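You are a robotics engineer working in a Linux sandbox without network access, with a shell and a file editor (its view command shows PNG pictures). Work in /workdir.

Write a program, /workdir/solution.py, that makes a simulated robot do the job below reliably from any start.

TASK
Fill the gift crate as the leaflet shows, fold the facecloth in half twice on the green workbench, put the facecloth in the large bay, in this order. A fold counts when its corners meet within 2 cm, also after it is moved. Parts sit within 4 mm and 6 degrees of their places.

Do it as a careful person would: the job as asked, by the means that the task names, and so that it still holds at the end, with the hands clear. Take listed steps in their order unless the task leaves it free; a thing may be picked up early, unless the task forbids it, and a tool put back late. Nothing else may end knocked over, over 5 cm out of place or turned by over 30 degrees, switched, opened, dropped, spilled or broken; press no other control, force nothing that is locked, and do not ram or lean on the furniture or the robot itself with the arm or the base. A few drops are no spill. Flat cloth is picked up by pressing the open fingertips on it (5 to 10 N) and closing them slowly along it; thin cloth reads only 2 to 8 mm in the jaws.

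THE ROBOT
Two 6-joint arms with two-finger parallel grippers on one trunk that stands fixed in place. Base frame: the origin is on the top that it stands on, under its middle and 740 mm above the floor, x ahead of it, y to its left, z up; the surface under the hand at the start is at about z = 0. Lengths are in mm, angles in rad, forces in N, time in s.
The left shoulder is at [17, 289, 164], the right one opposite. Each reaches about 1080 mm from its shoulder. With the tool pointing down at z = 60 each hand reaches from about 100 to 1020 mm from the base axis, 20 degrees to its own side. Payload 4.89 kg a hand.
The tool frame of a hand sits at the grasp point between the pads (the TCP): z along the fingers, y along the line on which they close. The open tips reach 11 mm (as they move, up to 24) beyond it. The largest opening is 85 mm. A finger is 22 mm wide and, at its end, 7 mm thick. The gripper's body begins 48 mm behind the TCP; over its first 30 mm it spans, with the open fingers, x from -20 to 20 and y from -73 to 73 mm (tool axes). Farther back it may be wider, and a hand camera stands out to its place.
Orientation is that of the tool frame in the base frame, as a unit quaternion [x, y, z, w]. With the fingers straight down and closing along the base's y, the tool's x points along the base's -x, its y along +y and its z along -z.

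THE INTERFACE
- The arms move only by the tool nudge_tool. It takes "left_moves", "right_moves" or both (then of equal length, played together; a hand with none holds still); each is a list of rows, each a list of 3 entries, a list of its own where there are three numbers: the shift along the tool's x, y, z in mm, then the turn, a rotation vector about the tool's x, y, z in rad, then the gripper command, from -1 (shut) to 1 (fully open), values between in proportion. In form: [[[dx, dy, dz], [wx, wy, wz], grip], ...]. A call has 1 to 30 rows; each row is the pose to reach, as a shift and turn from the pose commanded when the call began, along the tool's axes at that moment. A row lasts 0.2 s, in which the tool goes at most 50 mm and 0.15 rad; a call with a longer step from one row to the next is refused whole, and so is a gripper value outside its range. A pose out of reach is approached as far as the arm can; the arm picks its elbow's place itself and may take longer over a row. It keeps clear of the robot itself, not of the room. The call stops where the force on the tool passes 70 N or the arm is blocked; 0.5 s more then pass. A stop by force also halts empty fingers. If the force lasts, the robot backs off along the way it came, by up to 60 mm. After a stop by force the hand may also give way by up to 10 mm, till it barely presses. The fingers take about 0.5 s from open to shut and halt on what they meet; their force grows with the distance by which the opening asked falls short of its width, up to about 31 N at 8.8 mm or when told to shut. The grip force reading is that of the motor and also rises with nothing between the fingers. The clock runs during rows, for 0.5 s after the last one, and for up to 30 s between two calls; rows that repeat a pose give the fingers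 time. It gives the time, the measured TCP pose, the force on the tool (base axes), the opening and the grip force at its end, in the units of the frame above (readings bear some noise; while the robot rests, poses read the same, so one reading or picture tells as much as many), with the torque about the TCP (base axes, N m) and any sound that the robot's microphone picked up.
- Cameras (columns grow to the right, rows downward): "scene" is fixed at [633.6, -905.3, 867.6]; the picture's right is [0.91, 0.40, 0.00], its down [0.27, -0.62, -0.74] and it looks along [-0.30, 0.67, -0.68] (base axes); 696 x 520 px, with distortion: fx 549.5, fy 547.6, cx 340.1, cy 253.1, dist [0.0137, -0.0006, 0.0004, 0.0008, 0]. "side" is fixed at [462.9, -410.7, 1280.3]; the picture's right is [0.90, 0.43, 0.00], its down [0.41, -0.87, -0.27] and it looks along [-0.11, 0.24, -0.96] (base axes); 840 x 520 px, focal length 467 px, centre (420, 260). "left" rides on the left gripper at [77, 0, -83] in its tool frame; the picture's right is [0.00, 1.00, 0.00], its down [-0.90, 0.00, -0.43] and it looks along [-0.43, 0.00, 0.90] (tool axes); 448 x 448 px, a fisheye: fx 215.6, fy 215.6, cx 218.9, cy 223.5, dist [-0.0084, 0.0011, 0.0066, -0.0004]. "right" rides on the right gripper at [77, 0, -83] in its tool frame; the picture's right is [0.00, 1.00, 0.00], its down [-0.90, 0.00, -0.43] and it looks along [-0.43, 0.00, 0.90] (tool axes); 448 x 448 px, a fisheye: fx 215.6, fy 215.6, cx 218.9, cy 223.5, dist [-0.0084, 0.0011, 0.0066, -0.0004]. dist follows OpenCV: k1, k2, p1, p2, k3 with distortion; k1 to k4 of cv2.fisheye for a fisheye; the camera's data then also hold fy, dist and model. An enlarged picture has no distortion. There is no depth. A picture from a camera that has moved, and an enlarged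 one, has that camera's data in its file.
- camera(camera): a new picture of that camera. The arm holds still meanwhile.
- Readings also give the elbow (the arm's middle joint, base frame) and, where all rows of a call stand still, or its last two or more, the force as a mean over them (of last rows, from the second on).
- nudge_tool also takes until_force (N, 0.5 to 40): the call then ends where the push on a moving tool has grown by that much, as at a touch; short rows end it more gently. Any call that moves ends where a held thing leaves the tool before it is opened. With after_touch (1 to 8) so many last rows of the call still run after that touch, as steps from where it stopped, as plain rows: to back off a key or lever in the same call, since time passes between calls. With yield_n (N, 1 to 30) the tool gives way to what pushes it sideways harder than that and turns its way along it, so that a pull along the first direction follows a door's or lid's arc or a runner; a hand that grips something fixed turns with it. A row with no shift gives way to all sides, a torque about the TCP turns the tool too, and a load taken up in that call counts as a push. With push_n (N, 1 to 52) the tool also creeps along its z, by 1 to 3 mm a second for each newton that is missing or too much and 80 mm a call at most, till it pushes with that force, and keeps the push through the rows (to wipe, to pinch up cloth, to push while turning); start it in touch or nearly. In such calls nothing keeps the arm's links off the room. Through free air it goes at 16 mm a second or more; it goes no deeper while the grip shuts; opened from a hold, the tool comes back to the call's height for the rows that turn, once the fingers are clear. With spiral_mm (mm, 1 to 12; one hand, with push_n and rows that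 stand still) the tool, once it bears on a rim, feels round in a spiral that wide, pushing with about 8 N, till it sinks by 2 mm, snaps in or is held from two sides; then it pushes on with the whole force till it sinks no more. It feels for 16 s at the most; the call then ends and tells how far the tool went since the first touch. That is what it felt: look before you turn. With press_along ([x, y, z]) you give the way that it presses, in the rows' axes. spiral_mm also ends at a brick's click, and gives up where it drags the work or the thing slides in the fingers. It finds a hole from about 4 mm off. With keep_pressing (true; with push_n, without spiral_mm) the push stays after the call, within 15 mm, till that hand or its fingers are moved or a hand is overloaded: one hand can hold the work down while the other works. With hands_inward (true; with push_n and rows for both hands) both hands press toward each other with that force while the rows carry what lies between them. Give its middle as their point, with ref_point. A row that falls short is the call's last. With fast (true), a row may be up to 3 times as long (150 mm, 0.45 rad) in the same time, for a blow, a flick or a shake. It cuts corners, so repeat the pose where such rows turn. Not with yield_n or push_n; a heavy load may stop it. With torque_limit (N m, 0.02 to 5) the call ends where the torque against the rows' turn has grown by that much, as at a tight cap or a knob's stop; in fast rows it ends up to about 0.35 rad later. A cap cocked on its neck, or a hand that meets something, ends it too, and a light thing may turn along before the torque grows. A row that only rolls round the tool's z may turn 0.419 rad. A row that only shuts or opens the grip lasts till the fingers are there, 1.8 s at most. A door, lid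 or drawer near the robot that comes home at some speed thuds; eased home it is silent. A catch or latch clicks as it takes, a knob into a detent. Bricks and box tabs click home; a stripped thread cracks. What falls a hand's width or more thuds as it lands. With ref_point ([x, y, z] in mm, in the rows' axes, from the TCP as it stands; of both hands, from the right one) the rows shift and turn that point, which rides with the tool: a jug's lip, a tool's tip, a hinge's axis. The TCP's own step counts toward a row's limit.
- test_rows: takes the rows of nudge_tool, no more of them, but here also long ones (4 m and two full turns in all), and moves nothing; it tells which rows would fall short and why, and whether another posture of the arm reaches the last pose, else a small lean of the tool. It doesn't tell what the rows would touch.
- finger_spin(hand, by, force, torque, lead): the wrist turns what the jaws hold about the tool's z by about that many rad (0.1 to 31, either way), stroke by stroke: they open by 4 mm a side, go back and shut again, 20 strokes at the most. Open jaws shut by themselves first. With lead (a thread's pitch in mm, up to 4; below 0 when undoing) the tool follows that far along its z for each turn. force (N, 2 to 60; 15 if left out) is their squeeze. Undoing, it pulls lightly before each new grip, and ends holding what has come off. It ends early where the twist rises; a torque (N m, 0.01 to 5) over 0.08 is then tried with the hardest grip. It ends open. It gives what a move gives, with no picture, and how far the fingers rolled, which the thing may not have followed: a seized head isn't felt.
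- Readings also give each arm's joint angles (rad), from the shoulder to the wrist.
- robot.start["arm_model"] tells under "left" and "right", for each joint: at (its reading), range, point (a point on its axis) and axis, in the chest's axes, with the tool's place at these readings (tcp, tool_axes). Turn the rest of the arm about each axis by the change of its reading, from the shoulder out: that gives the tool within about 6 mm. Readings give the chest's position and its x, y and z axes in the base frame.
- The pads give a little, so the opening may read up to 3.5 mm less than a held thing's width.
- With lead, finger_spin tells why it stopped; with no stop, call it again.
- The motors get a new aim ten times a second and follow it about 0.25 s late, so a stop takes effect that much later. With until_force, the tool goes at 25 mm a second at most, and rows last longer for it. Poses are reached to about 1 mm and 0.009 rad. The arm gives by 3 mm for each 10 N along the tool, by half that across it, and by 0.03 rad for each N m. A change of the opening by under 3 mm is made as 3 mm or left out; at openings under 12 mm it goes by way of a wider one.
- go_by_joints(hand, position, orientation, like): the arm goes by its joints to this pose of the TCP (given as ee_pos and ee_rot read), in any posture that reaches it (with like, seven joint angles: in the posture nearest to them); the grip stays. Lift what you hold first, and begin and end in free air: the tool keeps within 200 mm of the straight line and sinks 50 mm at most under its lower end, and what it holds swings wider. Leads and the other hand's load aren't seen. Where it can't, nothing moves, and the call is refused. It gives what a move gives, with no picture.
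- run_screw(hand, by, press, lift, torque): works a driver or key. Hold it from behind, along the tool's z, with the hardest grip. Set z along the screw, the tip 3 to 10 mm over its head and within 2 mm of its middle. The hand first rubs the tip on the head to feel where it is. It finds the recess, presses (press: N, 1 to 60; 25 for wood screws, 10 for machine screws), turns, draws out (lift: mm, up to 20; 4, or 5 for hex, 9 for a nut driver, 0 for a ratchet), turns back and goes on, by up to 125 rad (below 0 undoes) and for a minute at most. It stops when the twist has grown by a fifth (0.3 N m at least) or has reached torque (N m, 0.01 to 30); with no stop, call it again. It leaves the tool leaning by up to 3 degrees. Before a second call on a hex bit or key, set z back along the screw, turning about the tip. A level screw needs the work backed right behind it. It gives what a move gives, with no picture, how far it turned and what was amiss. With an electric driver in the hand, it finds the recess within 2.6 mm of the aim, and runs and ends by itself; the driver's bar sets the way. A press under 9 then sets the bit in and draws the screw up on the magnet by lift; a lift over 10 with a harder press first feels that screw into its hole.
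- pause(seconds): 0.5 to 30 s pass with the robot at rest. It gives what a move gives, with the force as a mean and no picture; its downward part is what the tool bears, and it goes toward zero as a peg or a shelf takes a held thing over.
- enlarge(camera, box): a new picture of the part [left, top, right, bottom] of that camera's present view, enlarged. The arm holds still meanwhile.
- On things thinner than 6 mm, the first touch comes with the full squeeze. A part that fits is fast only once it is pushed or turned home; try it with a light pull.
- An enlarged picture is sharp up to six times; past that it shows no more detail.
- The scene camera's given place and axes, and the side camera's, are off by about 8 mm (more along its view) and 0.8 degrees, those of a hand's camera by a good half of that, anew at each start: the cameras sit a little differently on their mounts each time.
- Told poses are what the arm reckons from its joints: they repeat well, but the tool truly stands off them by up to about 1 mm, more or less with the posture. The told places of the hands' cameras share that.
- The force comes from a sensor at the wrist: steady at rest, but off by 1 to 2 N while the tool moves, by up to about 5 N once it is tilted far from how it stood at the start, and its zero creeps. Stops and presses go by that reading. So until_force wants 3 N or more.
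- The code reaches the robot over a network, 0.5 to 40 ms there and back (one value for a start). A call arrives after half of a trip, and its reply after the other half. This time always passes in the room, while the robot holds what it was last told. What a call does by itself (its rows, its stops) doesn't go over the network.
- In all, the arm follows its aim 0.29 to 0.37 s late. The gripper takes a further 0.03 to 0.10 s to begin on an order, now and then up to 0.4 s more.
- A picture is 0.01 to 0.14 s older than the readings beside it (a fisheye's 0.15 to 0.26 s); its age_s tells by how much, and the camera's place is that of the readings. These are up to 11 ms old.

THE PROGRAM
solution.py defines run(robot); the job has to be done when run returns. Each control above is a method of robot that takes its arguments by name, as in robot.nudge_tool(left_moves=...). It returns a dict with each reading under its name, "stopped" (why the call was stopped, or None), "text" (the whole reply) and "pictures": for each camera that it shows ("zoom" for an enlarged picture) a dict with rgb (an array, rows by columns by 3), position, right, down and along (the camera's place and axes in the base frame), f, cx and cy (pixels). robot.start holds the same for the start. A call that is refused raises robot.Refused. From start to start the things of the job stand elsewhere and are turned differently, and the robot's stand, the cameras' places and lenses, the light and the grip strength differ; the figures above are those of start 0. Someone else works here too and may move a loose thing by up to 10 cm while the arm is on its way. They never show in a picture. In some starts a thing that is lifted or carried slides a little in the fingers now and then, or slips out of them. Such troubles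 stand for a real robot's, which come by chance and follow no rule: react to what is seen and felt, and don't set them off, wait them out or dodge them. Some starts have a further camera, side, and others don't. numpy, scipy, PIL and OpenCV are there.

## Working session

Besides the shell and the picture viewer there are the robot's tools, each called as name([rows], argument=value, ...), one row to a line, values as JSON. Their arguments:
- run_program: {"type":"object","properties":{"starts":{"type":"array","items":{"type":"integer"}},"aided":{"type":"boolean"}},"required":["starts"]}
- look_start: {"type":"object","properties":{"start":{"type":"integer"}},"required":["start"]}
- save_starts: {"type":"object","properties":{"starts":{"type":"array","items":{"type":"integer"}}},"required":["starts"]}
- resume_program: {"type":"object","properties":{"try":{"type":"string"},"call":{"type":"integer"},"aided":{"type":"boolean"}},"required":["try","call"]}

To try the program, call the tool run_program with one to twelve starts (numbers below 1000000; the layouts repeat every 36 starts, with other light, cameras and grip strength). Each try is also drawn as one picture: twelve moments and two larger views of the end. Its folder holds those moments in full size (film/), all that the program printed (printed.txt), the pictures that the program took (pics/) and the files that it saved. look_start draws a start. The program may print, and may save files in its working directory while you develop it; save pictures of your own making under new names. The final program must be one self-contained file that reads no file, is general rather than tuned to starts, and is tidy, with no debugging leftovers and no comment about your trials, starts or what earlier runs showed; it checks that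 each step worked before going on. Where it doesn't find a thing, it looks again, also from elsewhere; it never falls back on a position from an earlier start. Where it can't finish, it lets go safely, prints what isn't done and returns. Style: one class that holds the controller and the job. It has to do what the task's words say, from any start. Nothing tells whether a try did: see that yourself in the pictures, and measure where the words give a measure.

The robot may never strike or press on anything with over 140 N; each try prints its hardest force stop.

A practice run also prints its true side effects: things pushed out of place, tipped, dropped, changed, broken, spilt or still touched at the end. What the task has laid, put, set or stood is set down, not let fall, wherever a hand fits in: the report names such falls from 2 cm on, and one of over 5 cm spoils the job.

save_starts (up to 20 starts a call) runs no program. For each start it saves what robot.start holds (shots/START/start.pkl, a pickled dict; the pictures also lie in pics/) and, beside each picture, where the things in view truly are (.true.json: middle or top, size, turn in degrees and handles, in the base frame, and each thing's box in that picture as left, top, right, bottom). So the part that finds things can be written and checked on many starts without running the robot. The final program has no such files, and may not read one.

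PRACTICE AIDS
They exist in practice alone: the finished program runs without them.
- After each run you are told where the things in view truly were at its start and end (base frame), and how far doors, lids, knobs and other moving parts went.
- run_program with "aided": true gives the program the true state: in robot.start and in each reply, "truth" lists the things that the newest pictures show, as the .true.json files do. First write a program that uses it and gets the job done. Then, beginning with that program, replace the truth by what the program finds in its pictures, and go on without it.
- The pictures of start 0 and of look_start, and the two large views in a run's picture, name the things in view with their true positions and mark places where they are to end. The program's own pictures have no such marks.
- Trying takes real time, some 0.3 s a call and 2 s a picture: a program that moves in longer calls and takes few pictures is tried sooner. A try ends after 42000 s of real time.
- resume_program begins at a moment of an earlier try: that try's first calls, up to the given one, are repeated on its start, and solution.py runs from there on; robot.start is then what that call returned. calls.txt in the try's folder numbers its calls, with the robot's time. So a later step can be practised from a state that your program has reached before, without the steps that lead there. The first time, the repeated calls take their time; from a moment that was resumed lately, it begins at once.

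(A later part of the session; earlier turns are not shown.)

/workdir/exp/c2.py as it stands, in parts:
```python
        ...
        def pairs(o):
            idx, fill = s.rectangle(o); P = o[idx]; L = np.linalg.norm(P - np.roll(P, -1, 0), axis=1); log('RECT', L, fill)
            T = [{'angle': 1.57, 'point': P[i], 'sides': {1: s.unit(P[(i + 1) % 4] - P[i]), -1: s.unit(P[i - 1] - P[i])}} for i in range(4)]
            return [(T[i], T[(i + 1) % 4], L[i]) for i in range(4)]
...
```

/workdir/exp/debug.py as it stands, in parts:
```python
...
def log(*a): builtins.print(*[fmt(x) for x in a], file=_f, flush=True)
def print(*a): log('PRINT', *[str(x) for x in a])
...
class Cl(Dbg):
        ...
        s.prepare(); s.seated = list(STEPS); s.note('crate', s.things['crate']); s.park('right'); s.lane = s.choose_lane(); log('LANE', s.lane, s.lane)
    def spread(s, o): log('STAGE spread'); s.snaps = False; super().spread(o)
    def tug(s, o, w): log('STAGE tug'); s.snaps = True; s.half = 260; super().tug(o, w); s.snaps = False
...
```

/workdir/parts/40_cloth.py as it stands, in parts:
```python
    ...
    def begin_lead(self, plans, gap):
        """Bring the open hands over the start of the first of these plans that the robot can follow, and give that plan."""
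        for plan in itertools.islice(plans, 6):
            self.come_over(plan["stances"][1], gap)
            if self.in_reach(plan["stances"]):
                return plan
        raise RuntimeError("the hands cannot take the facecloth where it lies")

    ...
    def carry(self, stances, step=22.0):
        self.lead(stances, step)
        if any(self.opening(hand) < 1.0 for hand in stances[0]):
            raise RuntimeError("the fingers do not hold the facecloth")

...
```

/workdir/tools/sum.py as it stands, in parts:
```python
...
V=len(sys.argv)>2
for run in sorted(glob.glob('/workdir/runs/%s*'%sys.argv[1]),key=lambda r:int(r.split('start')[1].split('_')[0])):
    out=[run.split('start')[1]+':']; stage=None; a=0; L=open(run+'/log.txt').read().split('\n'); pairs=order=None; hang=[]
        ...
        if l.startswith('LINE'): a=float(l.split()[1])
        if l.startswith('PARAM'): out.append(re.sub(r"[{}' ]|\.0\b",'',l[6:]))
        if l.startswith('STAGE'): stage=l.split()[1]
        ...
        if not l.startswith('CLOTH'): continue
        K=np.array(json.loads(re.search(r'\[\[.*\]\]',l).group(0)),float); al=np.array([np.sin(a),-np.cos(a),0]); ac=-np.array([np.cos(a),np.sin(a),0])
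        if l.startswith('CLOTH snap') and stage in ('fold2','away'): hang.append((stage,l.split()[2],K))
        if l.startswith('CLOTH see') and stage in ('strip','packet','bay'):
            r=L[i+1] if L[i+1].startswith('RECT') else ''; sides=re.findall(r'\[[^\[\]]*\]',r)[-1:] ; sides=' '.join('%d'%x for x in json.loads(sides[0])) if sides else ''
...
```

run_program(starts=[0,4,8,9,10,11,12,14,15,17,22,29], aided=true)

```text
start 0: the program ran to its end; ended at 447 s after 184 calls; force stops 0; side effects: none; picture: runs/042_start0/film.png
truly, at the start (base frame, mm): pine gift crate middle [515.0, -50.0, 20.0], turned 90.0 degrees; long divider middle [558.0, -242.0, 26.0], turned -179.0 degrees; short divider middle [599.0, -290.0, 26.0], turned 90.0 degrees; short divider middle [533.0, -290.0, 26.0], turned 90.0 degrees; short divider middle [467.0, -290.0, 26.0], turned 90.0 degrees; short divider middle [401.0, -290.0, 26.0], turned 90.0 degrees; pink serum bottle middle [607.0, -397.0, 50.0], turned -24.0 degrees; teal toner flask middle [308.0, -471.0, 48.0], turned 42.0 degrees; orange sun lotion bottle middle [299.0, -379.0, 43.0], turned -149.0 degrees; purple night cream jar middle [397.0, -500.0, 21.0], turned -3.0 degrees; blue cleanser bottle middle [550.0, -360.0, 47.0], turned 180.0 degrees; facecloth middle [432.0, 234.0, 25.0], its own corners [[378.0, 186.0, 3.0], [482.0, 209.0, 3.0], [506.0, 363.0, 3.0], [335.0, 197.0, 4.0]], 29% lying open; green workbench top [300.0, 30.0, 0.0], turned 90.0 degrees; large bay top [542.0, -50.0, 5.0], turned 90.0 degrees; board of gift parts middle [500.0, -330.0, 8.0], turned 90.0 degrees; gift set leaflet middle [212.0, -105.0, 133.0], turned 80.0 degrees
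truly, at the end (base frame, mm): pine gift crate middle [515.0, -50.0, 20.0], turned 90.0 degrees; long divider middle [558.0, -242.0, 26.0], turned -179.0 degrees; short divider middle [599.0, -290.0, 26.0], turned 90.0 degrees; short divider middle [533.0, -290.0, 26.0], turned 90.0 degrees; short divider middle [467.0, -290.0, 26.0], turned 90.0 degrees; short divider middle [401.0, -290.0, 26.0], turned 90.0 degrees; pink serum bottle middle [607.0, -397.0, 50.0], turned -24.0 degrees; teal toner flask middle [308.0, -471.0, 48.0], turned 42.0 degrees; orange sun lotion bottle middle [299.0, -379.0, 43.0], turned -149.0 degrees; purple night cream jar middle [397.0, -500.0, 21.0], turned -3.0 degrees; blue cleanser bottle middle [550.0, -360.0, 47.0], turned 180.0 degrees; facecloth middle [483.0, 310.0, 4.0], its own corners [[563.0, 119.0, 3.0], [670.0, 394.0, 7.0], [403.0, 503.0, 5.0], [293.0, 227.0, 9.0]], 100% lying open; green workbench top [300.0, 30.0, 0.0], turned 90.0 degrees; large bay top [542.0, -50.0, 5.0], turned 90.0 degrees; gift set leaflet middle [212.0, -105.0, 133.0], turned 80.0 degrees

start 4: the program ran to its end; ended at 450 s after 193 calls; force stops 0; side effects: none; picture: runs/042_start4/film.png
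truly, at the start (base frame, mm): pine gift crate middle [554.0, 58.0, 20.0], turned 89.0 degrees; long divider middle [550.0, -133.0, 26.0], turned 180.0 degrees; short divider middle [649.0, -190.0, 26.0], turned 90.0 degrees; short divider middle [583.0, -190.0, 26.0], turned 90.0 degrees; short divider middle [517.0, -190.0, 26.0], turned 90.0 degrees; short divider middle [451.0, -190.0, 26.0], turned 90.0 degrees; pink serum bottle middle [519.0, -402.0, 42.0], turned 133.0 degrees; teal toner flask middle [665.0, -301.0, 56.0], turned 161.0 degrees; orange sun lotion bottle middle [649.0, -413.0, 43.0], turned -71.0 degrees; purple night cream jar middle [316.0, -283.0, 28.0], turned 38.0 degrees; blue cleanser bottle middle [600.0, -260.0, 47.0], turned 180.0 degrees; facecloth middle [524.0, 447.0, 25.0], its own corners [[507.0, 374.0, 3.0], [570.0, 452.0, 3.0], [510.0, 599.0, 3.0], [492.0, 371.0, 3.0]], 29% lying open; green workbench top [350.0, 130.0, 0.0], turned 90.0 degrees; large bay top [581.0, 57.0, 5.0], turned 89.0 degrees; board of gift parts middle [550.0, -230.0, 8.0], turned 90.0 degrees; gift set leaflet middle [235.0, 39.0, 133.0], turned 82.0 degrees
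truly, at the end (base frame, mm): pine gift crate middle [554.0, 58.0, 20.0], turned 89.0 degrees; long divider middle [550.0, -133.0, 26.0], turned 180.0 degrees; short divider middle [649.0, -190.0, 26.0], turned 90.0 degrees; short divider middle [583.0, -190.0, 26.0], turned 90.0 degrees; short divider middle [517.0, -190.0, 26.0], turned 90.0 degrees; short divider middle [451.0, -190.0, 26.0], turned 90.0 degrees; pink serum bottle middle [519.0, -402.0, 42.0], turned 133.0 degrees; teal toner flask middle [665.0, -301.0, 56.0], turned 161.0 degrees; orange sun lotion bottle middle [649.0, -413.0, 43.0], turned -71.0 degrees; purple night cream jar middle [316.0, -283.0, 28.0], turned 38.0 degrees; blue cleanser bottle middle [600.0, -260.0, 47.0], turned 180.0 degrees; facecloth middle [486.0, 325.0, 5.0], its own corners [[601.0, 300.0, 8.0], [321.0, 284.0, 11.0], [378.0, 487.0, 3.0], [658.0, 421.0, 3.0]], 79% lying open; green workbench top [350.0, 130.0, 0.0], turned 90.0 degrees; large bay top [581.0, 57.0, 5.0], turned 89.0 degrees; gift set leaflet middle [235.0, 39.0, 133.0], turned 82.0 degrees

start 8: the program ran to its end; ended at 455 s after 184 calls; force stops 0; side effects: none; picture: runs/042_start8/film.png
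truly, at the start (base frame, mm): pine gift crate middle [563.0, -36.0, 20.0], turned 83.0 degrees; long divider middle [550.0, -233.0, 26.0], turned 180.0 degrees; short divider middle [649.0, -290.0, 26.0], turned 90.0 degrees; short divider middle [583.0, -290.0, 26.0], turned 90.0 degrees; short divider middle [517.0, -290.0, 26.0], turned 90.0 degrees; short divider middle [451.0, -290.0, 26.0], turned 90.0 degrees; pink serum bottle middle [583.0, -492.0, 42.0], turned -23.0 degrees; teal toner flask middle [331.0, -470.0, 48.0], turned 88.0 degrees; orange sun lotion bottle middle [682.0, -504.0, 43.0], turned -155.0 degrees; purple night cream jar middle [719.0, -374.0, 28.0], turned -167.0 degrees; blue cleanser bottle middle [600.0, -360.0, 47.0], turned -180.0 degrees; facecloth middle [465.0, 332.0, 26.0], its own corners [[434.0, 271.0, 3.0], [517.0, 334.0, 3.0], [495.0, 487.0, 3.0], [417.0, 268.0, 3.0]], 30% lying open; green workbench top [350.0, 30.0, 0.0], turned 90.0 degrees; large bay top [590.0, -39.0, 5.0], turned 83.0 degrees; board of gift parts middle [550.0, -330.0, 8.0], turned 90.0 degrees; gift set leaflet middle [212.0, -115.0, 133.0], turned 86.0 degrees
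truly, at the end (base frame, mm): pine gift crate middle [563.0, -36.0, 20.0], turned 83.0 degrees; long divider middle [550.0, -233.0, 26.0], turned 180.0 degrees; short divider middle [649.0, -290.0, 26.0], turned 90.0 degrees; short divider middle [583.0, -290.0, 26.0], turned 90.0 degrees; short divider middle [517.0, -290.0, 26.0], turned 90.0 degrees; short divider middle [451.0, -290.0, 26.0], turned 90.0 degrees; pink serum bottle middle [583.0, -492.0, 42.0], turned -23.0 degrees; teal toner flask middle [331.0, -470.0, 48.0], turned 88.0 degrees; orange sun lotion bottle middle [682.0, -504.0, 43.0], turned -155.0 degrees; purple night cream jar middle [719.0, -374.0, 28.0], turned -167.0 degrees; blue cleanser bottle middle [600.0, -360.0, 47.0], turned -180.0 degrees; facecloth middle [455.0, 306.0, 3.0], its own corners [[280.0, 190.0, 3.0], [569.0, 133.0, 4.0], [631.0, 420.0, 6.0], [343.0, 482.0, 6.0]], 100% lying open; green workbench top [350.0, 30.0, 0.0], turned 90.0 degrees; large bay top [590.0, -39.0, 5.0], turned 83.0 degrees; gift set leaflet middle [212.0, -115.0, 133.0], turned 86.0 degrees

start 9: the program ran to its end; ended at 466 s after 209 calls; force stops 0; side effects: none; picture: runs/042_start9/film.png
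truly, at the start (base frame, mm): pine gift crate middle [501.0, 2.0, 20.0], turned 93.0 degrees; long divider middle [485.0, -146.0, 13.0], turned 3.0 degrees; short divider middle [601.0, -235.0, 26.0], turned 91.0 degrees; short divider middle [535.0, -235.0, 26.0], turned 91.0 degrees; short divider middle [469.0, -236.0, 26.0], turned 91.0 degrees; short divider middle [403.0, -236.0, 26.0], turned 91.0 degrees; pink serum bottle middle [399.0, -454.0, 42.0], turned -111.0 degrees; teal toner flask middle [269.0, -316.0, 48.0], turned -173.0 degrees; orange sun lotion bottle middle [520.0, -465.0, 43.0], turned 135.0 degrees; purple night cream jar middle [630.0, -435.0, 28.0], turned 115.0 degrees; blue cleanser bottle middle [553.0, -305.0, 47.0], turned -179.0 degrees; facecloth middle [430.0, 373.0, 23.0], its own corners [[376.0, 327.0, 3.0], [478.0, 349.0, 3.0], [503.0, 503.0, 3.0], [316.0, 351.0, 3.0]], 32% lying open; green workbench top [300.0, 80.0, 0.0], turned 90.0 degrees; large bay top [528.0, 4.0, 5.0], turned 93.0 degrees; board of gift parts middle [502.0, -275.0, 8.0], turned 91.0 degrees; gift set leaflet middle [198.0, -50.0, 133.0], turned 93.0 degrees
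truly, at the end (base frame, mm): pine gift crate middle [501.0, 2.0, 20.0], turned 93.0 degrees; long divider middle [485.0, -146.0, 13.0], turned 3.0 degrees; short divider middle [601.0, -235.0, 26.0], turned 91.0 degrees; short divider middle [535.0, -235.0, 26.0], turned 91.0 degrees; short divider middle [469.0, -236.0, 26.0], turned 91.0 degrees; short divider middle [403.0, -236.0, 26.0], turned 91.0 degrees; pink serum bottle middle [399.0, -454.0, 42.0], turned -111.0 degrees; teal toner flask middle [269.0, -316.0, 48.0], turned -173.0 degrees; orange sun lotion bottle middle [520.0, -465.0, 43.0], turned 135.0 degrees; purple night cream jar middle [630.0, -435.0, 28.0], turned 115.0 degrees; blue cleanser bottle middle [553.0, -305.0, 47.0], turned -179.0 degrees; facecloth middle [569.0, 315.0, 17.0], its own corners [[597.0, 404.0, 3.0], [564.0, 196.0, 3.0], [513.0, 424.0, 22.0], [596.0, 435.0, 5.0]], 33% lying open; green workbench top [300.0, 80.0, 0.0], turned 90.0 degrees; large bay top [528.0, 4.0, 5.0], turned 93.0 degrees; gift set leaflet middle [187.0, -52.0, 133.0], turned 95.0 degrees

start 10: the program ran to its end; ended at 455 s after 191 calls; force stops 0; side effects: none; picture: runs/042_start10/film.png
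truly, at the start (base frame, mm): pine gift crate middle [568.0, -4.0, 20.0], turned 92.0 degrees; long divider middle [550.0, -183.0, 26.0], turned 180.0 degrees; short divider middle [649.0, -240.0, 26.0], turned 90.0 degrees; short divider middle [583.0, -240.0, 26.0], turned 90.0 degrees; short divider middle [517.0, -240.0, 26.0], turned 90.0 degrees; short divider middle [451.0, -240.0, 26.0], turned 90.0 degrees; pink serum bottle middle [309.0, -291.0, 42.0], turned -103.0 degrees; teal toner flask middle [353.0, -440.0, 48.0], turned -94.0 degrees; orange sun lotion bottle middle [530.0, -466.0, 20.0], turned 177.0 degrees; purple night cream jar middle [456.0, -443.0, 21.0], turned -1.0 degrees; blue cleanser bottle middle [600.0, -310.0, 47.0], turned 180.0 degrees; facecloth middle [581.0, 328.0, 23.0], its own corners [[520.0, 277.0, 3.0], [619.0, 304.0, 3.0], [641.0, 460.0, 3.0], [464.0, 312.0, 3.0]], 31% lying open; green workbench top [350.0, 80.0, 0.0], turned 90.0 degrees; large bay top [595.0, -3.0, 5.0], turned 92.0 degrees; board of gift parts middle [550.0, -280.0, 8.0], turned 90.0 degrees; gift set leaflet middle [227.0, -20.0, 133.0], turned 71.0 degrees
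truly, at the end (base frame, mm): pine gift crate middle [568.0, -4.0, 20.0], turned 92.0 degrees; long divider middle [550.0, -183.0, 26.0], turned 180.0 degrees; short divider middle [649.0, -240.0, 26.0], turned 90.0 degrees; short divider middle [583.0, -240.0, 26.0], turned 90.0 degrees; short divider middle [517.0, -240.0, 26.0], turned 90.0 degrees; short divider middle [451.0, -240.0, 26.0], turned 90.0 degrees; pink serum bottle middle [309.0, -291.0, 42.0], turned -103.0 degrees; teal toner flask middle [353.0, -440.0, 48.0], turned -94.0 degrees; orange sun lotion bottle middle [530.0, -466.0, 20.0], turned 177.0 degrees; purple night cream jar middle [456.0, -443.0, 21.0], turned -1.0 degrees; blue cleanser bottle middle [600.0, -310.0, 47.0], turned 180.0 degrees; facecloth middle [448.0, 417.0, 13.0], its own corners [[583.0, 493.0, 3.0], [479.0, 547.0, 4.0], [314.0, 314.0, 3.0], [431.0, 290.0, 5.0]], 34% lying open; green workbench top [350.0, 80.0, 0.0], turned 90.0 degrees; large bay top [595.0, -3.0, 5.0], turned 92.0 degrees; gift set leaflet middle [227.0, -20.0, 133.0], turned 71.0 degrees

start 11: the program ran to its end; ended at 462 s after 204 calls; force stops 0; side effects: none; picture: runs/042_start11/film.png
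truly, at the start (base frame, mm): pine gift crate middle [510.0, -93.0, 20.0], turned 95.0 degrees; long divider middle [500.0, -283.0, 26.0], turned 180.0 degrees; short divider middle [599.0, -340.0, 26.0], turned 90.0 degrees; short divider middle [533.0, -340.0, 26.0], turned 90.0 degrees; short divider middle [467.0, -340.0, 26.0], turned 90.0 degrees; short divider middle [401.0, -340.0, 26.0], turned 90.0 degrees; pink serum bottle middle [658.0, -358.0, 42.0], turned -135.0 degrees; teal toner flask middle [465.0, -574.0, 20.0], turned 0.0 degrees; orange sun lotion bottle middle [287.0, -401.0, 20.0], turned -86.0 degrees; purple night cream jar middle [374.0, -485.0, 36.0], turned 116.0 degrees; blue cleanser bottle middle [550.0, -410.0, 47.0], turned -180.0 degrees; facecloth middle [451.0, 310.0, 26.0], its own corners [[427.0, 243.0, 3.0], [502.0, 316.0, 3.0], [451.0, 466.0, 3.0], [414.0, 241.0, 3.0]], 28% lying open; green workbench top [300.0, -20.0, 0.0], turned 90.0 degrees; large bay top [537.0, -91.0, 5.0], turned 95.0 degrees; board of gift parts middle [500.0, -380.0, 8.0], turned 90.0 degrees; gift set leaflet middle [188.0, -118.0, 133.0], turned 96.0 degrees
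truly, at the end (base frame, mm): pine gift crate middle [510.0, -93.0, 20.0], turned 95.0 degrees; long divider middle [500.0, -283.0, 26.0], turned 180.0 degrees; short divider middle [599.0, -340.0, 26.0], turned 90.0 degrees; short divider middle [533.0, -340.0, 26.0], turned 90.0 degrees; short divider middle [467.0, -340.0, 26.0], turned 90.0 degrees; short divider middle [401.0, -340.0, 26.0], turned 90.0 degrees; pink serum bottle middle [658.0, -358.0, 42.0], turned -135.0 degrees; teal toner flask middle [465.0, -574.0, 20.0], turned 0.0 degrees; orange sun lotion bottle middle [287.0, -401.0, 20.0], turned -86.0 degrees; purple night cream jar middle [374.0, -485.0, 36.0], turned 116.0 degrees; blue cleanser bottle middle [550.0, -410.0, 47.0], turned -180.0 degrees; facecloth middle [409.0, 210.0, 13.0], its own corners [[358.0, 313.0, 5.0], [511.0, 114.0, 9.0], [306.0, 273.0, 32.0], [311.0, 286.0, 3.0]], 37% lying open; green workbench top [300.0, -20.0, 0.0], turned 90.0 degrees; large bay top [537.0, -91.0, 5.0], turned 95.0 degrees; gift set leaflet middle [177.0, -122.0, 133.0], turned 97.0 degrees; board of gift parts middle [500.0, -380.0, 8.0], turned 90.0 degrees

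start 12: the program ran to its end; ended at 527 s after 229 calls; force stops 0; side effects: none; picture: runs/042_start12/film.png
truly, at the start (base frame, mm): pine gift crate middle [494.0, -37.0, 20.0], turned 90.0 degrees; long divider middle [666.0, -150.0, 18.0], turned 87.0 degrees; short divider middle [599.0, -290.0, 26.0], turned 90.0 degrees; short divider middle [533.0, -290.0, 26.0], turned 90.0 degrees; short divider middle [467.0, -290.0, 26.0], turned 90.0 degrees; short divider middle [401.0, -290.0, 26.0], turned 90.0 degrees; pink serum bottle middle [271.0, -334.0, 42.0], turned -158.0 degrees; teal toner flask middle [483.0, -362.0, 56.0], turned -149.0 degrees; orange sun lotion bottle middle [497.0, -503.0, 43.0], turned 52.0 degrees; purple night cream jar middle [222.0, -421.0, 28.0], turned -55.0 degrees; blue cleanser bottle middle [550.0, -360.0, 47.0], turned -180.0 degrees; facecloth middle [453.0, 342.0, 25.0], its own corners [[407.0, 288.0, 3.0], [499.0, 324.0, 3.0], [508.0, 479.0, 3.0], [377.0, 290.0, 3.0]], 28% lying open; green workbench top [300.0, 30.0, 0.0], turned 90.0 degrees; large bay top [521.0, -37.0, 5.0], turned 90.0 degrees; board of gift parts middle [500.0, -330.0, 8.0], turned 90.0 degrees; gift set leaflet middle [197.0, -71.0, 133.0], turned 88.0 degrees
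truly, at the end (base frame, mm): pine gift crate middle [494.0, -37.0, 20.0], turned 90.0 degrees; long divider middle [666.0, -150.0, 18.0], turned 87.0 degrees; short divider middle [599.0, -290.0, 26.0], turned 90.0 degrees; short divider middle [533.0, -290.0, 26.0], turned 90.0 degrees; short divider middle [467.0, -290.0, 26.0], turned 90.0 degrees; short divider middle [401.0, -290.0, 26.0], turned 90.0 degrees; pink serum bottle middle [271.0, -334.0, 42.0], turned -158.0 degrees; teal toner flask middle [483.0, -362.0, 56.0], turned -149.0 degrees; orange sun lotion bottle middle [497.0, -503.0, 43.0], turned 52.0 degrees; purple night cream jar middle [222.0, -421.0, 28.0], turned -55.0 degrees; blue cleanser bottle middle [550.0, -360.0, 47.0], turned -180.0 degrees; facecloth middle [438.0, 237.0, 16.0], its own corners [[370.0, 344.0, 8.0], [511.0, 135.0, 16.0], [456.0, 156.0, 18.0], [315.0, 313.0, 7.0]], 34% lying open; green workbench top [300.0, 30.0, 0.0], turned 90.0 degrees; large bay top [521.0, -37.0, 5.0], turned 90.0 degrees; gift set leaflet middle [197.0, -71.0, 133.0], turned 88.0 degrees; board of gift parts middle [500.0, -330.0, 8.0], turned 90.0 degrees

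start 14: the program ran to its end; ended at 475 s after 210 calls; force stops 0; side effects: none; picture: runs/042_start14/film.png
truly, at the start (base frame, mm): pine gift crate middle [510.0, -41.0, 20.0], turned 91.0 degrees; long divider middle [500.0, -233.0, 26.0], turned 180.0 degrees; short divider middle [599.0, -290.0, 26.0], turned 90.0 degrees; short divider middle [533.0, -290.0, 26.0], turned 90.0 degrees; short divider middle [467.0, -290.0, 26.0], turned 90.0 degrees; short divider middle [401.0, -290.0, 26.0], turned 90.0 degrees; pink serum bottle middle [357.0, -459.0, 42.0], turned 162.0 degrees; teal toner flask middle [662.0, -292.0, 48.0], turned 54.0 degrees; orange sun lotion bottle middle [681.0, -428.0, 43.0], turned -166.0 degrees; purple night cream jar middle [333.0, -268.0, 28.0], turned -8.0 degrees; blue cleanser bottle middle [550.0, -360.0, 47.0], turned -180.0 degrees; facecloth middle [395.0, 276.0, 26.0], its own corners [[366.0, 212.0, 3.0], [447.0, 270.0, 3.0], [424.0, 430.0, 3.0], [349.0, 212.0, 3.0]], 29% lying open; green workbench top [300.0, 30.0, 0.0], turned 90.0 degrees; large bay top [537.0, -41.0, 5.0], turned 91.0 degrees; board of gift parts middle [500.0, -330.0, 8.0], turned 90.0 degrees; gift set leaflet middle [190.0, -69.0, 133.0], turned 88.0 degrees
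truly, at the end (base frame, mm): pine gift crate middle [510.0, -41.0, 20.0], turned 91.0 degrees; long divider middle [500.0, -233.0, 26.0], turned 180.0 degrees; short divider middle [599.0, -290.0, 26.0], turned 90.0 degrees; short divider middle [533.0, -290.0, 26.0], turned 90.0 degrees; short divider middle [467.0, -290.0, 26.0], turned 90.0 degrees; short divider middle [401.0, -290.0, 26.0], turned 90.0 degrees; pink serum bottle middle [357.0, -459.0, 42.0], turned 162.0 degrees; teal toner flask middle [662.0, -292.0, 48.0], turned 54.0 degrees; orange sun lotion bottle middle [681.0, -428.0, 43.0], turned -166.0 degrees; purple night cream jar middle [333.0, -268.0, 28.0], turned -8.0 degrees; blue cleanser bottle middle [550.0, -360.0, 47.0], turned -180.0 degrees; facecloth middle [360.0, 331.0, 11.0], its own corners [[497.0, 288.0, 4.0], [245.0, 185.0, 3.0], [312.0, 464.0, 3.0], [340.0, 464.0, 3.0]], 53% lying open; green workbench top [300.0, 30.0, 0.0], turned 90.0 degrees; large bay top [537.0, -41.0, 5.0], turned 91.0 degrees; gift set leaflet middle [190.0, -69.0, 133.0], turned 88.0 degrees

start 15: the program ran to its end; ended at 452 s after 191 calls; force stops 0; side effects: none; picture: runs/042_start15/film.png
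truly, at the start (base frame, mm): pine gift crate middle [551.0, 16.0, 20.0], turned 92.0 degrees; long divider middle [550.0, -183.0, 26.0], turned 180.0 degrees; short divider middle [649.0, -240.0, 26.0], turned 90.0 degrees; short divider middle [583.0, -240.0, 26.0], turned 90.0 degrees; short divider middle [517.0, -240.0, 26.0], turned 90.0 degrees; short divider middle [451.0, -240.0, 26.0], turned 90.0 degrees; pink serum bottle middle [557.0, -443.0, 42.0], turned 45.0 degrees; teal toner flask middle [419.0, -471.0, 48.0], turned 79.0 degrees; orange sun lotion bottle middle [315.0, -308.0, 43.0], turned -101.0 degrees; purple night cream jar middle [382.0, -261.0, 28.0], turned -169.0 degrees; blue cleanser bottle middle [600.0, -310.0, 47.0], turned 180.0 degrees; facecloth middle [507.0, 291.0, 24.0], its own corners [[455.0, 239.0, 3.0], [558.0, 268.0, 3.0], [578.0, 422.0, 3.0], [415.0, 248.0, 4.0]], 29% lying open; green workbench top [350.0, 80.0, 0.0], turned 90.0 degrees; large bay top [578.0, 17.0, 5.0], turned 92.0 degrees; board of gift parts middle [550.0, -280.0, 8.0], turned 90.0 degrees; gift set leaflet middle [222.0, -44.0, 133.0], turned 96.0 degrees
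truly, at the end (base frame, mm): pine gift crate middle [551.0, 16.0, 20.0], turned 92.0 degrees; long divider middle [550.0, -183.0, 26.0], turned 180.0 degrees; short divider middle [649.0, -240.0, 26.0], turned 90.0 degrees; short divider middle [583.0, -240.0, 26.0], turned 90.0 degrees; short divider middle [517.0, -240.0, 26.0], turned 90.0 degrees; short divider middle [451.0, -240.0, 26.0], turned 90.0 degrees; pink serum bottle middle [557.0, -443.0, 42.0], turned 45.0 degrees; teal toner flask middle [419.0, -471.0, 48.0], turned 79.0 degrees; orange sun lotion bottle middle [315.0, -308.0, 43.0], turned -101.0 degrees; purple night cream jar middle [382.0, -261.0, 28.0], turned -169.0 degrees; blue cleanser bottle middle [600.0, -310.0, 47.0], turned 180.0 degrees; facecloth middle [386.0, 296.0, 13.0], its own corners [[384.0, 207.0, 8.0], [409.0, 450.0, 3.0], [356.0, 449.0, 3.0], [414.0, 184.0, 6.0]], 35% lying open; green workbench top [350.0, 80.0, 0.0], turned 90.0 degrees; large bay top [578.0, 17.0, 5.0], turned 92.0 degrees; gift set leaflet middle [221.0, -45.0, 133.0], turned 96.0 degrees

start 17: the program ran to its end; ended at 455 s after 199 calls; force stops 0; side effects: none; picture: runs/042_start17/film.png
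truly, at the start (base frame, mm): pine gift crate middle [562.0, -142.0, 20.0], turned 87.0 degrees; long divider middle [476.0, -608.0, 18.0], turned 162.0 degrees; short divider middle [649.0, -390.0, 26.0], turned 90.0 degrees; short divider middle [583.0, -390.0, 26.0], turned 90.0 degrees; short divider middle [517.0, -390.0, 26.0], turned 90.0 degrees; short divider middle [451.0, -390.0, 26.0], turned 90.0 degrees; pink serum bottle middle [319.0, -455.0, 42.0], turned 150.0 degrees; teal toner flask middle [669.0, -625.0, 48.0], turned -161.0 degrees; orange sun lotion bottle middle [658.0, -450.0, 51.0], turned -174.0 degrees; purple night cream jar middle [500.0, -460.0, 36.0], turned 180.0 degrees; blue cleanser bottle middle [600.0, -460.0, 47.0], turned 180.0 degrees; facecloth middle [530.0, 206.0, 24.0], its own corners [[522.0, 131.0, 3.0], [588.0, 218.0, 3.0], [510.0, 361.0, 3.0], [496.0, 124.0, 3.0]], 30% lying open; green workbench top [350.0, -70.0, 0.0], turned 90.0 degrees; large bay top [589.0, -143.0, 5.0], turned 87.0 degrees; board of gift parts middle [550.0, -430.0, 8.0], turned 90.0 degrees; gift set leaflet middle [268.0, -194.0, 133.0], turned 93.0 degrees
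truly, at the end (base frame, mm): pine gift crate middle [562.0, -142.0, 20.0], turned 87.0 degrees; long divider middle [476.0, -608.0, 18.0], turned 162.0 degrees; short divider middle [649.0, -390.0, 26.0], turned 90.0 degrees; short divider middle [583.0, -390.0, 26.0], turned 90.0 degrees; short divider middle [517.0, -390.0, 26.0], turned 90.0 degrees; short divider middle [451.0, -390.0, 26.0], turned 90.0 degrees; pink serum bottle middle [319.0, -455.0, 42.0], turned 150.0 degrees; teal toner flask middle [669.0, -625.0, 48.0], turned -161.0 degrees; orange sun lotion bottle middle [658.0, -450.0, 51.0], turned -174.0 degrees; purple night cream jar middle [500.0, -460.0, 36.0], turned 180.0 degrees; blue cleanser bottle middle [600.0, -460.0, 47.0], turned 180.0 degrees; facecloth middle [421.0, 239.0, 9.0], its own corners [[395.0, 128.0, 25.0], [458.0, 414.0, 3.0], [605.0, 240.0, 4.0], [383.0, 114.0, 18.0]], 57% lying open; green workbench top [350.0, -70.0, 0.0], turned 90.0 degrees; large bay top [589.0, -143.0, 5.0], turned 87.0 degrees; gift set leaflet middle [268.0, -194.0, 133.0], turned 93.0 degrees

start 22: the program ran to its end; ended at 657 s after 288 calls; force stops 0; side effects: none; picture: runs/042_start22/film.png
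truly, at the start (base frame, mm): pine gift crate middle [540.0, -60.0, 20.0], turned 90.0 degrees; long divider middle [550.0, -233.0, 26.0], turned 180.0 degrees; short divider middle [649.0, -290.0, 26.0], turned 90.0 degrees; short divider middle [583.0, -290.0, 26.0], turned 90.0 degrees; short divider middle [517.0, -290.0, 26.0], turned 90.0 degrees; short divider middle [451.0, -290.0, 26.0], turned 90.0 degrees; pink serum bottle middle [374.0, -372.0, 42.0], turned -8.0 degrees; teal toner flask middle [532.0, -525.0, 48.0], turned 14.0 degrees; orange sun lotion bottle middle [637.0, -492.0, 43.0], turned -173.0 degrees; purple night cream jar middle [361.0, -504.0, 28.0], turned 62.0 degrees; blue cleanser bottle middle [600.0, -360.0, 47.0], turned -180.0 degrees; facecloth middle [436.0, 255.0, 26.0], its own corners [[393.0, 203.0, 5.0], [486.0, 247.0, 3.0], [484.0, 405.0, 3.0], [382.0, 199.0, 3.0]], 28% lying open; green workbench top [350.0, 30.0, 0.0], turned 90.0 degrees; large bay top [567.0, -60.0, 5.0], turned 90.0 degrees; board of gift parts middle [550.0, -330.0, 8.0], turned 90.0 degrees; gift set leaflet middle [223.0, -109.0, 133.0], turned 83.0 degrees
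truly, at the end (base frame, mm): pine gift crate middle [540.0, -60.0, 20.0], turned 90.0 degrees; long divider middle [550.0, -233.0, 26.0], turned 180.0 degrees; short divider middle [649.0, -290.0, 26.0], turned 90.0 degrees; short divider middle [583.0, -290.0, 26.0], turned 90.0 degrees; short divider middle [517.0, -290.0, 26.0], turned 90.0 degrees; short divider middle [451.0, -290.0, 26.0], turned 90.0 degrees; pink serum bottle middle [374.0, -372.0, 42.0], turned -8.0 degrees; teal toner flask middle [532.0, -525.0, 48.0], turned 14.0 degrees; orange sun lotion bottle middle [637.0, -492.0, 43.0], turned -173.0 degrees; purple night cream jar middle [361.0, -504.0, 28.0], turned 62.0 degrees; blue cleanser bottle middle [600.0, -360.0, 47.0], turned -180.0 degrees; facecloth middle [563.0, -52.0, 17.0], its own corners [[616.0, 34.0, 8.0], [633.0, -2.0, 8.0], [643.0, 17.0, 24.0], [626.0, 35.0, 12.0]], 28% lying open; green workbench top [350.0, 30.0, 0.0], turned 90.0 degrees; large bay top [567.0, -60.0, 5.0], turned 90.0 degrees; board of gift parts middle [550.0, -330.0, 8.0], turned 90.0 degrees; gift set leaflet middle [223.0, -109.0, 133.0], turned 83.0 degrees

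start 29: the program ran to its end; ended at 529 s after 246 calls; force stops 0; side effects: none; picture: runs/042_start29/film.png
truly, at the start (base frame, mm): pine gift crate middle [556.0, -88.0, 20.0], turned 84.0 degrees; long divider middle [550.0, -283.0, 26.0], turned 180.0 degrees; short divider middle [649.0, -340.0, 26.0], turned 90.0 degrees; short divider middle [583.0, -340.0, 26.0], turned 90.0 degrees; short divider middle [517.0, -340.0, 26.0], turned 90.0 degrees; short divider middle [451.0, -340.0, 26.0], turned 90.0 degrees; pink serum bottle middle [374.0, -519.0, 42.0], turned -11.0 degrees; teal toner flask middle [589.0, -569.0, 20.0], turned 4.0 degrees; orange sun lotion bottle middle [653.0, -568.0, 43.0], turned 71.0 degrees; purple night cream jar middle [395.0, -373.0, 32.0], turned 30.0 degrees; blue cleanser bottle middle [600.0, -410.0, 47.0], turned -180.0 degrees; facecloth middle [565.0, 250.0, 25.0], its own corners [[554.0, 180.0, 3.0], [614.0, 262.0, 3.0], [563.0, 403.0, 3.0], [536.0, 177.0, 3.0]], 29% lying open; green workbench top [350.0, -20.0, 0.0], turned 90.0 degrees; large bay top [583.0, -91.0, 5.0], turned 84.0 degrees; board of gift parts middle [550.0, -380.0, 8.0], turned 90.0 degrees; gift set leaflet middle [221.0, -127.0, 133.0], turned 96.0 degrees
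truly, at the end (base frame, mm): pine gift crate middle [556.0, -88.0, 20.0], turned 84.0 degrees; long divider middle [550.0, -283.0, 26.0], turned 180.0 degrees; short divider middle [649.0, -340.0, 26.0], turned 90.0 degrees; short divider middle [583.0, -340.0, 26.0], turned 90.0 degrees; short divider middle [517.0, -340.0, 26.0], turned 90.0 degrees; short divider middle [451.0, -340.0, 26.0], turned 90.0 degrees; pink serum bottle middle [374.0, -519.0, 42.0], turned -11.0 degrees; teal toner flask middle [589.0, -569.0, 20.0], turned 4.0 degrees; orange sun lotion bottle middle [653.0, -568.0, 43.0], turned 71.0 degrees; purple night cream jar middle [395.0, -373.0, 32.0], turned 30.0 degrees; blue cleanser bottle middle [600.0, -410.0, 47.0], turned -180.0 degrees; facecloth middle [571.0, -81.0, 17.0], its own corners [[624.0, 2.0, 8.0], [643.0, -27.0, 8.0], [663.0, -23.0, 8.0], [619.0, 6.0, 15.0]], 30% lying open; green workbench top [350.0, -20.0, 0.0], turned 90.0 degrees; large bay top [583.0, -91.0, 5.0], turned 84.0 degrees; board of gift parts middle [550.0, -380.0, 8.0], turned 90.0 degrees
```

```bash
cd /workdir; for s in 0 4 8 9 10 11 12 14 15 17 22 29; do echo -n "$s: "; grep -h "^STAGE\|^RECT\|^PRINT\|MOVED\|^SKIP" runs/042_start$s/log.txt | sed -E 's/RECT.*\]\] \[([0-9]+)[^ ]* ([0-9]+)[^ ]* ([0-9]+)[^ ]* ([0-9]+)[^ ]* ([0-9.]+) ([0-9.]+)/\6[\1 \2 \3 \4]/; s/STAGE spread/>/; s/STAGE //; s/PRINT /!/; s/LEAFLET MOVED.*/LEAF/; s/the hands cannot take the facecloth where it lies/noplan/; s/the fingers do not hold the facecloth/nohold/; s/^(0\.[0-7][0-9]*)\[.*/\1/' | tr '\n' ' '; echo; done
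```

```text
0: 0.28 > 0.76 > 0.92[261 290 284 295] > 0.88[288 281 293 255] > 0.95[271 291 290 297] > 0.93[258 294 289 289] > 0.94[296 268 292 287] > 0.89[293 258 295 260] > 
4: 0.27 > !noplan 0.28 > 0.33 > 0.96[289 291 294 289] fold1 SKIP b SKIP d strip 0.48 fold2 SKIP b SKIP c SKIP d SKIP g SKIP b packet 0.3 tug 0.3 > 0.6 > 
8: 0.29 > 0.81[285 285 262 234] > 0.85[292 287 275 253] > 0.94[257 294 294 292] > 0.85[291 261 280 265] > 0.93[291 252 296 290] > 0.96[295 295 292 266] > 0.85[284 254 295 258] > 
9: 0.3 > 0.86[247 292 268 294] > 0.91[296 263 288 264] > 0.96[289 292 294 285] fold1 LEAF strip 0.49 fold2 LEAF SKIP g packet 0.27 tug 0.37 > 
10: 0.31 > !noplan 0.31 > !noplan 0.31 > !noplan 0.31 tug 0.26 > 0.52 > 0.7 > 0.73 > 0.59 > 0.38 > 0.41 > 
11: 0.28 > 0.62 > 0.94[296 293 291 265] > 0.98[284 295 295 291] fold1 LEAF strip 0.5 fold2 LEAF SKIP g packet 0.27 tug 
12: 0.28 > 0.68 > 0.93[296 268 290 283] > 0.88[292 261 295 254] > 0.95[296 289 291 268] > 0.97[286 294 293 297] fold1 strip 0.49 fold2 SKIP g packet 0.27 tug 
14: 0.28 > 0.77 > 0.96[294 286 289 288] fold1 strip 0.5 fold2 SKIP g packet 0.28 tug 0.35 > 0.55 > 
15: 0.29 > 0.77 > 0.96[295 286 289 285] fold1 !the arms were stopped: stopped in row 21 (right hand): the arm was blocked (forearm on something outside); the commanded pose is now the measured one 0.55 > 0.34 > 0.41 > 0.43 tug 0.41 > 
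17: 0.3 > 0.91[266 290 290 284] > 0.86[295 255 292 257] > 0.98[291 294 294 292] fold1 !the arms were stopped: it cannot get there 0.5 > 0.4 > 0.54 > 
22: 0.27 > 0.8[294 262 271 262] > 0.9[297 269 289 262] > 0.95[293 290 294 268] > 0.95[297 294 287 261] > 0.85[287 257 294 256] > 0.95[296 270 290 296] > 0.97[288 295 292 290] fold1 strip 0.48 fold2 SKIP g packet 0.27 0.28 away bay 0.26 
29: 0.28 > 0.77 > 0.88[292 279 285 258] > 0.93[279 291 295 271] > 0.97[295 292 290 286] fold1 LEAF strip 0.5 fold2 LEAF SKIP g packet 0.28 0.28 away bay 0.28 
```

```bash
cd /workdir; cat > tools/lay.py <<'EOF'
# lay.py run: offsets after each re-lay
import sys,re,json,glob,itertools,numpy as np
for run in sorted(glob.glob('/workdir/runs/%s*'%sys.argv[1]),key=lambda r:int(r.split('start')[1].split('_')[0])):
    out=[run.split('start')[1]+':']; stage=None; pairs=order=None
    for l in open(run+'/log.txt'):
        if l.startswith('LINE'): a=float(l.split()[1]); al=np.array([np.sin(a),-np.cos(a),0]); ac=-np.array([np.cos(a),np.sin(a),0])
        if l.startswith('PARAM'): out.append(re.sub(r"[{}' ]|\.0\b",'',l[6:].strip()))
        if l.startswith('TILTS'): out.append(l[6:].strip())
        if l.startswith('STAGE'):
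            stage=l.split()[1]
            if stage=='fold1': pairs=order=None
            if stage[:4]=='fold': out.append('\n  '+stage)
        if not l.startswith('CLOTH'): continue
        K=np.array(json.loads(re.search(r'\[\[.*\]\]',l).group(0)),float); tag=l.split()[2][3:] if 'snap lay' in l else stage if 'CLOTH see' in l and stage in ('strip','packet','bay') else None
        if not tag: continue
        if stage in ('fold1','strip'):
            if pairs is None:
                k=max(range(4),key=lambda k:K[k,2]+K[(k+1)%4,2]-1000*(np.linalg.norm(K[k]-K[(k+1)%4])<200)); pairs=[(k,(k-1)%4),((k+1)%4,(k+2)%4)]; pairs.sort(key=lambda p:K[p[0]]@ac)
            out.append(tag+''.join('(%d,%d)'%((K[t]-K[b])@al,(K[t]-K[b])@ac) for t,b in pairs))
        else:
            if order is None: lo,hi=sorted(pairs,key=lambda p:K[p[0],2]+K[p[1],2]); order=[lo[1],lo[0],hi[0],hi[1]]
            D=K[order]-K[order[0]]
            out.append('\n     %s %s / %s z%s MAX %d'%(tag,(D[1:]@al).round().astype(int),(D[1:]@ac).round().astype(int),K[order,2].astype(int),max(np.hypot(*(p-q)[:2]) for p,q in itertools.combinations(K,2))))
    if pairs: print(*out)
EOF
python3 tools/lay.py 042
```

```text
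4: first:1,gap2:64 
  fold1 [0.6, 0.6] lean 0.45 0.0 f(-2,5)(9,5) a(-2,6)(9,5) strip(-3,6)(8,4) 
  fold2 [1.3, 0.5] lean 0.45 0.3 
     e [-9 29 48] / [ 10   4 -16] z[ 8  3 16  6] MAX 62 
     f [-17   7  39] / [ 12   9 -21] z[ 7  3 19  6] MAX 64 
     h [-29   6  35] / [ 20   4 -27] z[ 7  3 19  6] MAX 79 
     a [-39   0   6] / [ 44  19 -48] z[ 8  4 13  3] MAX 102 
     packet [-39   1   6] / [ 44  19 -48] z[ 8  3 13  3] MAX 102
9: first:3,gap2:64 
  fold1 [0.8, 0.8] lean 0.6 0.15 b(5,0)(3,0) d(2,0)(4,0) f(2,1)(1,0) a(3,0)(3,0) strip(2,1)(3,0) 
  fold2 [1.3, 0.5] lean 0.3 0.3 
     d [-9 -2 21] / [ -3   0 -22] z[ 9  3 23 12] MAX 35 
     e [-12   7  23] / [ -2   0 -27] z[ 8  3 20  6] MAX 42 
     f [-23  -7  26] / [  5   5 -32] z[ 5  3 19  3] MAX 60 
     h [-26  -1  24] / [  7   1 -37] z[ 5  3 16  3] MAX 66 
     a [-33 -14  14] / [ 20  14 -23] z[ 5  3 17  7] MAX 63 
     b [-33 -14  14] / [ 24  14 -29] z[ 5  3 13  7] MAX 71 
     c [-32 -14  17] / [ 23  16 -32] z[ 4  3 12  6] MAX 73 
     b [-32 -14  17] / [ 23  14 -34] z[ 4  3 13  7] MAX 74 
     packet [-32 -14  17] / [ 23  15 -34] z[ 5  3 13  6] MAX 74
11: first:5,gap2:64 
  fold1 [0.8, 0.8] lean 0.45 0.0 b(4,4)(11,1) d(6,4)(11,2) f(4,5)(10,3) a(6,5)(12,3) strip(6,4)(11,2) 
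  fold2 [1.3, 0.5] lean 0.15 0.3 
     f [ -7 -13  22] / [ 9 24 -8] z[ 5  3 16 10] MAX 47 
     h [-22 -15  20] / [ 18  27 -11] z[3 3 7 3] MAX 51 
     a [ -9 -15  27] / [ 8 27 -9] z[4 3 8 3] MAX 55 
     b [-33 -24  11] / [ 28  32 -13] z[3 3 7 8] MAX 60 
     c [-33 -21  11] / [ 30  35 -16] z[3 3 6 3] MAX 63 
     d [-37 -27   7] / [ 34  40 -12] z[3 3 7 5] MAX 63 
     e [-52 -26   8] / [ 41  41 -11] z[3 3 3 4] MAX 79 
     b [-37 -30   6] / [40 44 -9] z[3 3 8 6] MAX 65 
     packet [-37 -29   6] / [ 39  43 -10] z[3 3 8 6] MAX 65
12: first:6,gap2:64 
  fold1 [0.6, 0.6] lean 0.45 0.0 b(8,0)(3,-2) d(4,0)(3,-2) f(4,0)(2,-2) a(6,0)(4,-1) strip(5,0)(4,0) 
  fold2 [1.3, 0.5] lean 0.3 0.3 
     h [-24 -10  -4] / [10 16 12] z[ 4  3 19 12] MAX 25 
     a [-31 -25  -7] / [14 26 12] z[ 5  3 20 12] MAX 36 
     b [-38 -24  -5] / [20 25  9] z[ 4  4 19 11] MAX 42 
     c [-32 -16   4] / [20 26  6] z[ 3  4 19  9] MAX 38 
     d [-29 -19   3] / [21 26  6] z[ 3  4 20  9] MAX 36 
     e [-33   0  15] / [21 20  5] z[ 3  5 15  6] MAX 50 
     f [-42 -37  -8] / [27 39  9] z[ 4  5 20 10] MAX 53 
     b [-48 -30   0] / [41 40  4] z[ 3  5 10  9] MAX 63 
     packet [-48 -30   1] / [42 41  5] z[ 3  5 10  9] MAX 63
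14: first:7,gap2:78 
  fold1 [0.6, 0.6] lean 0.6 0.15 b(19,11)(0,7) d(18,7)(3,6) f(24,10)(2,6) a(17,7)(3,6) strip(17,7)(3,5) 
  fold2 [1.3, 0.5] lean 0.3 0.3 
     h [-9  1 15] / [  7  18 -10] z[ 4  3 17 14] MAX 32 
     a [ -8 -19   5] / [ 8 26 -5] z[ 6  3 15 18] MAX 39 
     b [-16 -16   9] / [13 27 -8] z[ 3  3 14 15] MAX 42 
     c [-21 -18   7] / [17 30 -6] z[3 3 8 8] MAX 44 
     d [-20 -27   5] / [23 35 -4] z[3 4 5 7] MAX 50 
     e [  5 -11  24] / [24 39 -3] z[ 3  5  5 12] MAX 54 
     f [-27 -31   5] / [42 50 -3] z[3 3 8 7] MAX 64 
     b [-30 -29   6] / [47 51 -4] z[3 3 9 6] MAX 65 
     packet [-30 -29   6] / [47 51 -4] z[3 3 9 6] MAX 65
17: first:2,gap2:64 
  fold1 [0.8, 0.8] lean 0.15 0.0 b(5,0)(12,0) d(6,2)(9,1) f(7,3)(10,1) a(7,3)(9,1)
22: first:4,gap2:78 
  fold1 [0.6, 0.6] lean 0.45 0.3 b(-2,-3)(5,-6) d(5,-4)(6,-4) f(-4,-4)(2,-6) a(-4,-4)(3,-6) strip(-4,-4)(3,-6) 
  fold2 [1.3, 0.5] lean 0.3 0.45 
     e [-39   4   6] / [ 7 15 12] z[ 3  3 15  6] MAX 45 
     f [-39  -9   4] / [10 20 11] z[ 3  3 18  6] MAX 42 
     h [-39  -3   6] / [ 9 15  9] z[ 3  3 17  6] MAX 44 
     a [-43 -12   3] / [12 21 11] z[ 3  3 17  7] MAX 46 
     b [-43 -17   1] / [15 27 13] z[ 3  3 18  6] MAX 45 
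     c [-44 -15   2] / [14 26 11] z[ 3  3 17  6] MAX 46 
     d [-41 -13   5] / [17 28 11] z[ 3  3 16  6] MAX 45 
     b [-39 -22   3] / [18 34 13] z[ 3  3 17  5] MAX 43 
     packet [-39 -22   3] / [18 34 13] z[ 3  3 18  5] MAX 43 
     packet [-39 -22   3] / [18 34 13] z[ 3  3 18  5] MAX 43 
     bay [-36 -17   1] / [17 27 10] z[ 8  8 24 12] MAX 39
29: first:1,gap2:78 
  fold1 [0.8, 0.8] lean 0.15 0.15 b(22,9)(7,4) d(20,9)(5,3) f(24,8)(6,4) a(24,9)(6,4) strip(25,8)(6,4) 
  fold2 [1.3, 0.5] lean 0.15 0.3 
     b [ -9 -19   4] / [ 6 39  8] z[ 6  3  8 15] MAX 43 
     c [-11 -14   6] / [ 4 31  0] z[ 3  3  6 14] MAX 37 
     d [-13 -17   4] / [ 2 28 -3] z[ 3  3  4 15] MAX 36 
     e [-14 -16   5] / [ 1 26 -6] z[ 3  3  9 14] MAX 38 
     f [-29 -25   2] / [15 34 -4] z[ 3  3  3 11] MAX 46 
     h [-31 -19   8] / [20 36 -9] z[3 3 3 9] MAX 52 
     a [-43 -22   8] / [19 36 -8] z[ 3  3  5 16] MAX 57 
     b [-27 -24   6] / [27 47 -5] z[ 3  3  3 10] MAX 60 
     packet [-27 -23   6] / [26 46 -5] z[ 3  3  3 10] MAX 58 
     packet [-27 -23   6] / [26 46 -5] z[ 3  3  3 10] MAX 58 
     bay [-27 -21   3] / [22 41 -5] z[ 8  8  8 15] MAX 52
```

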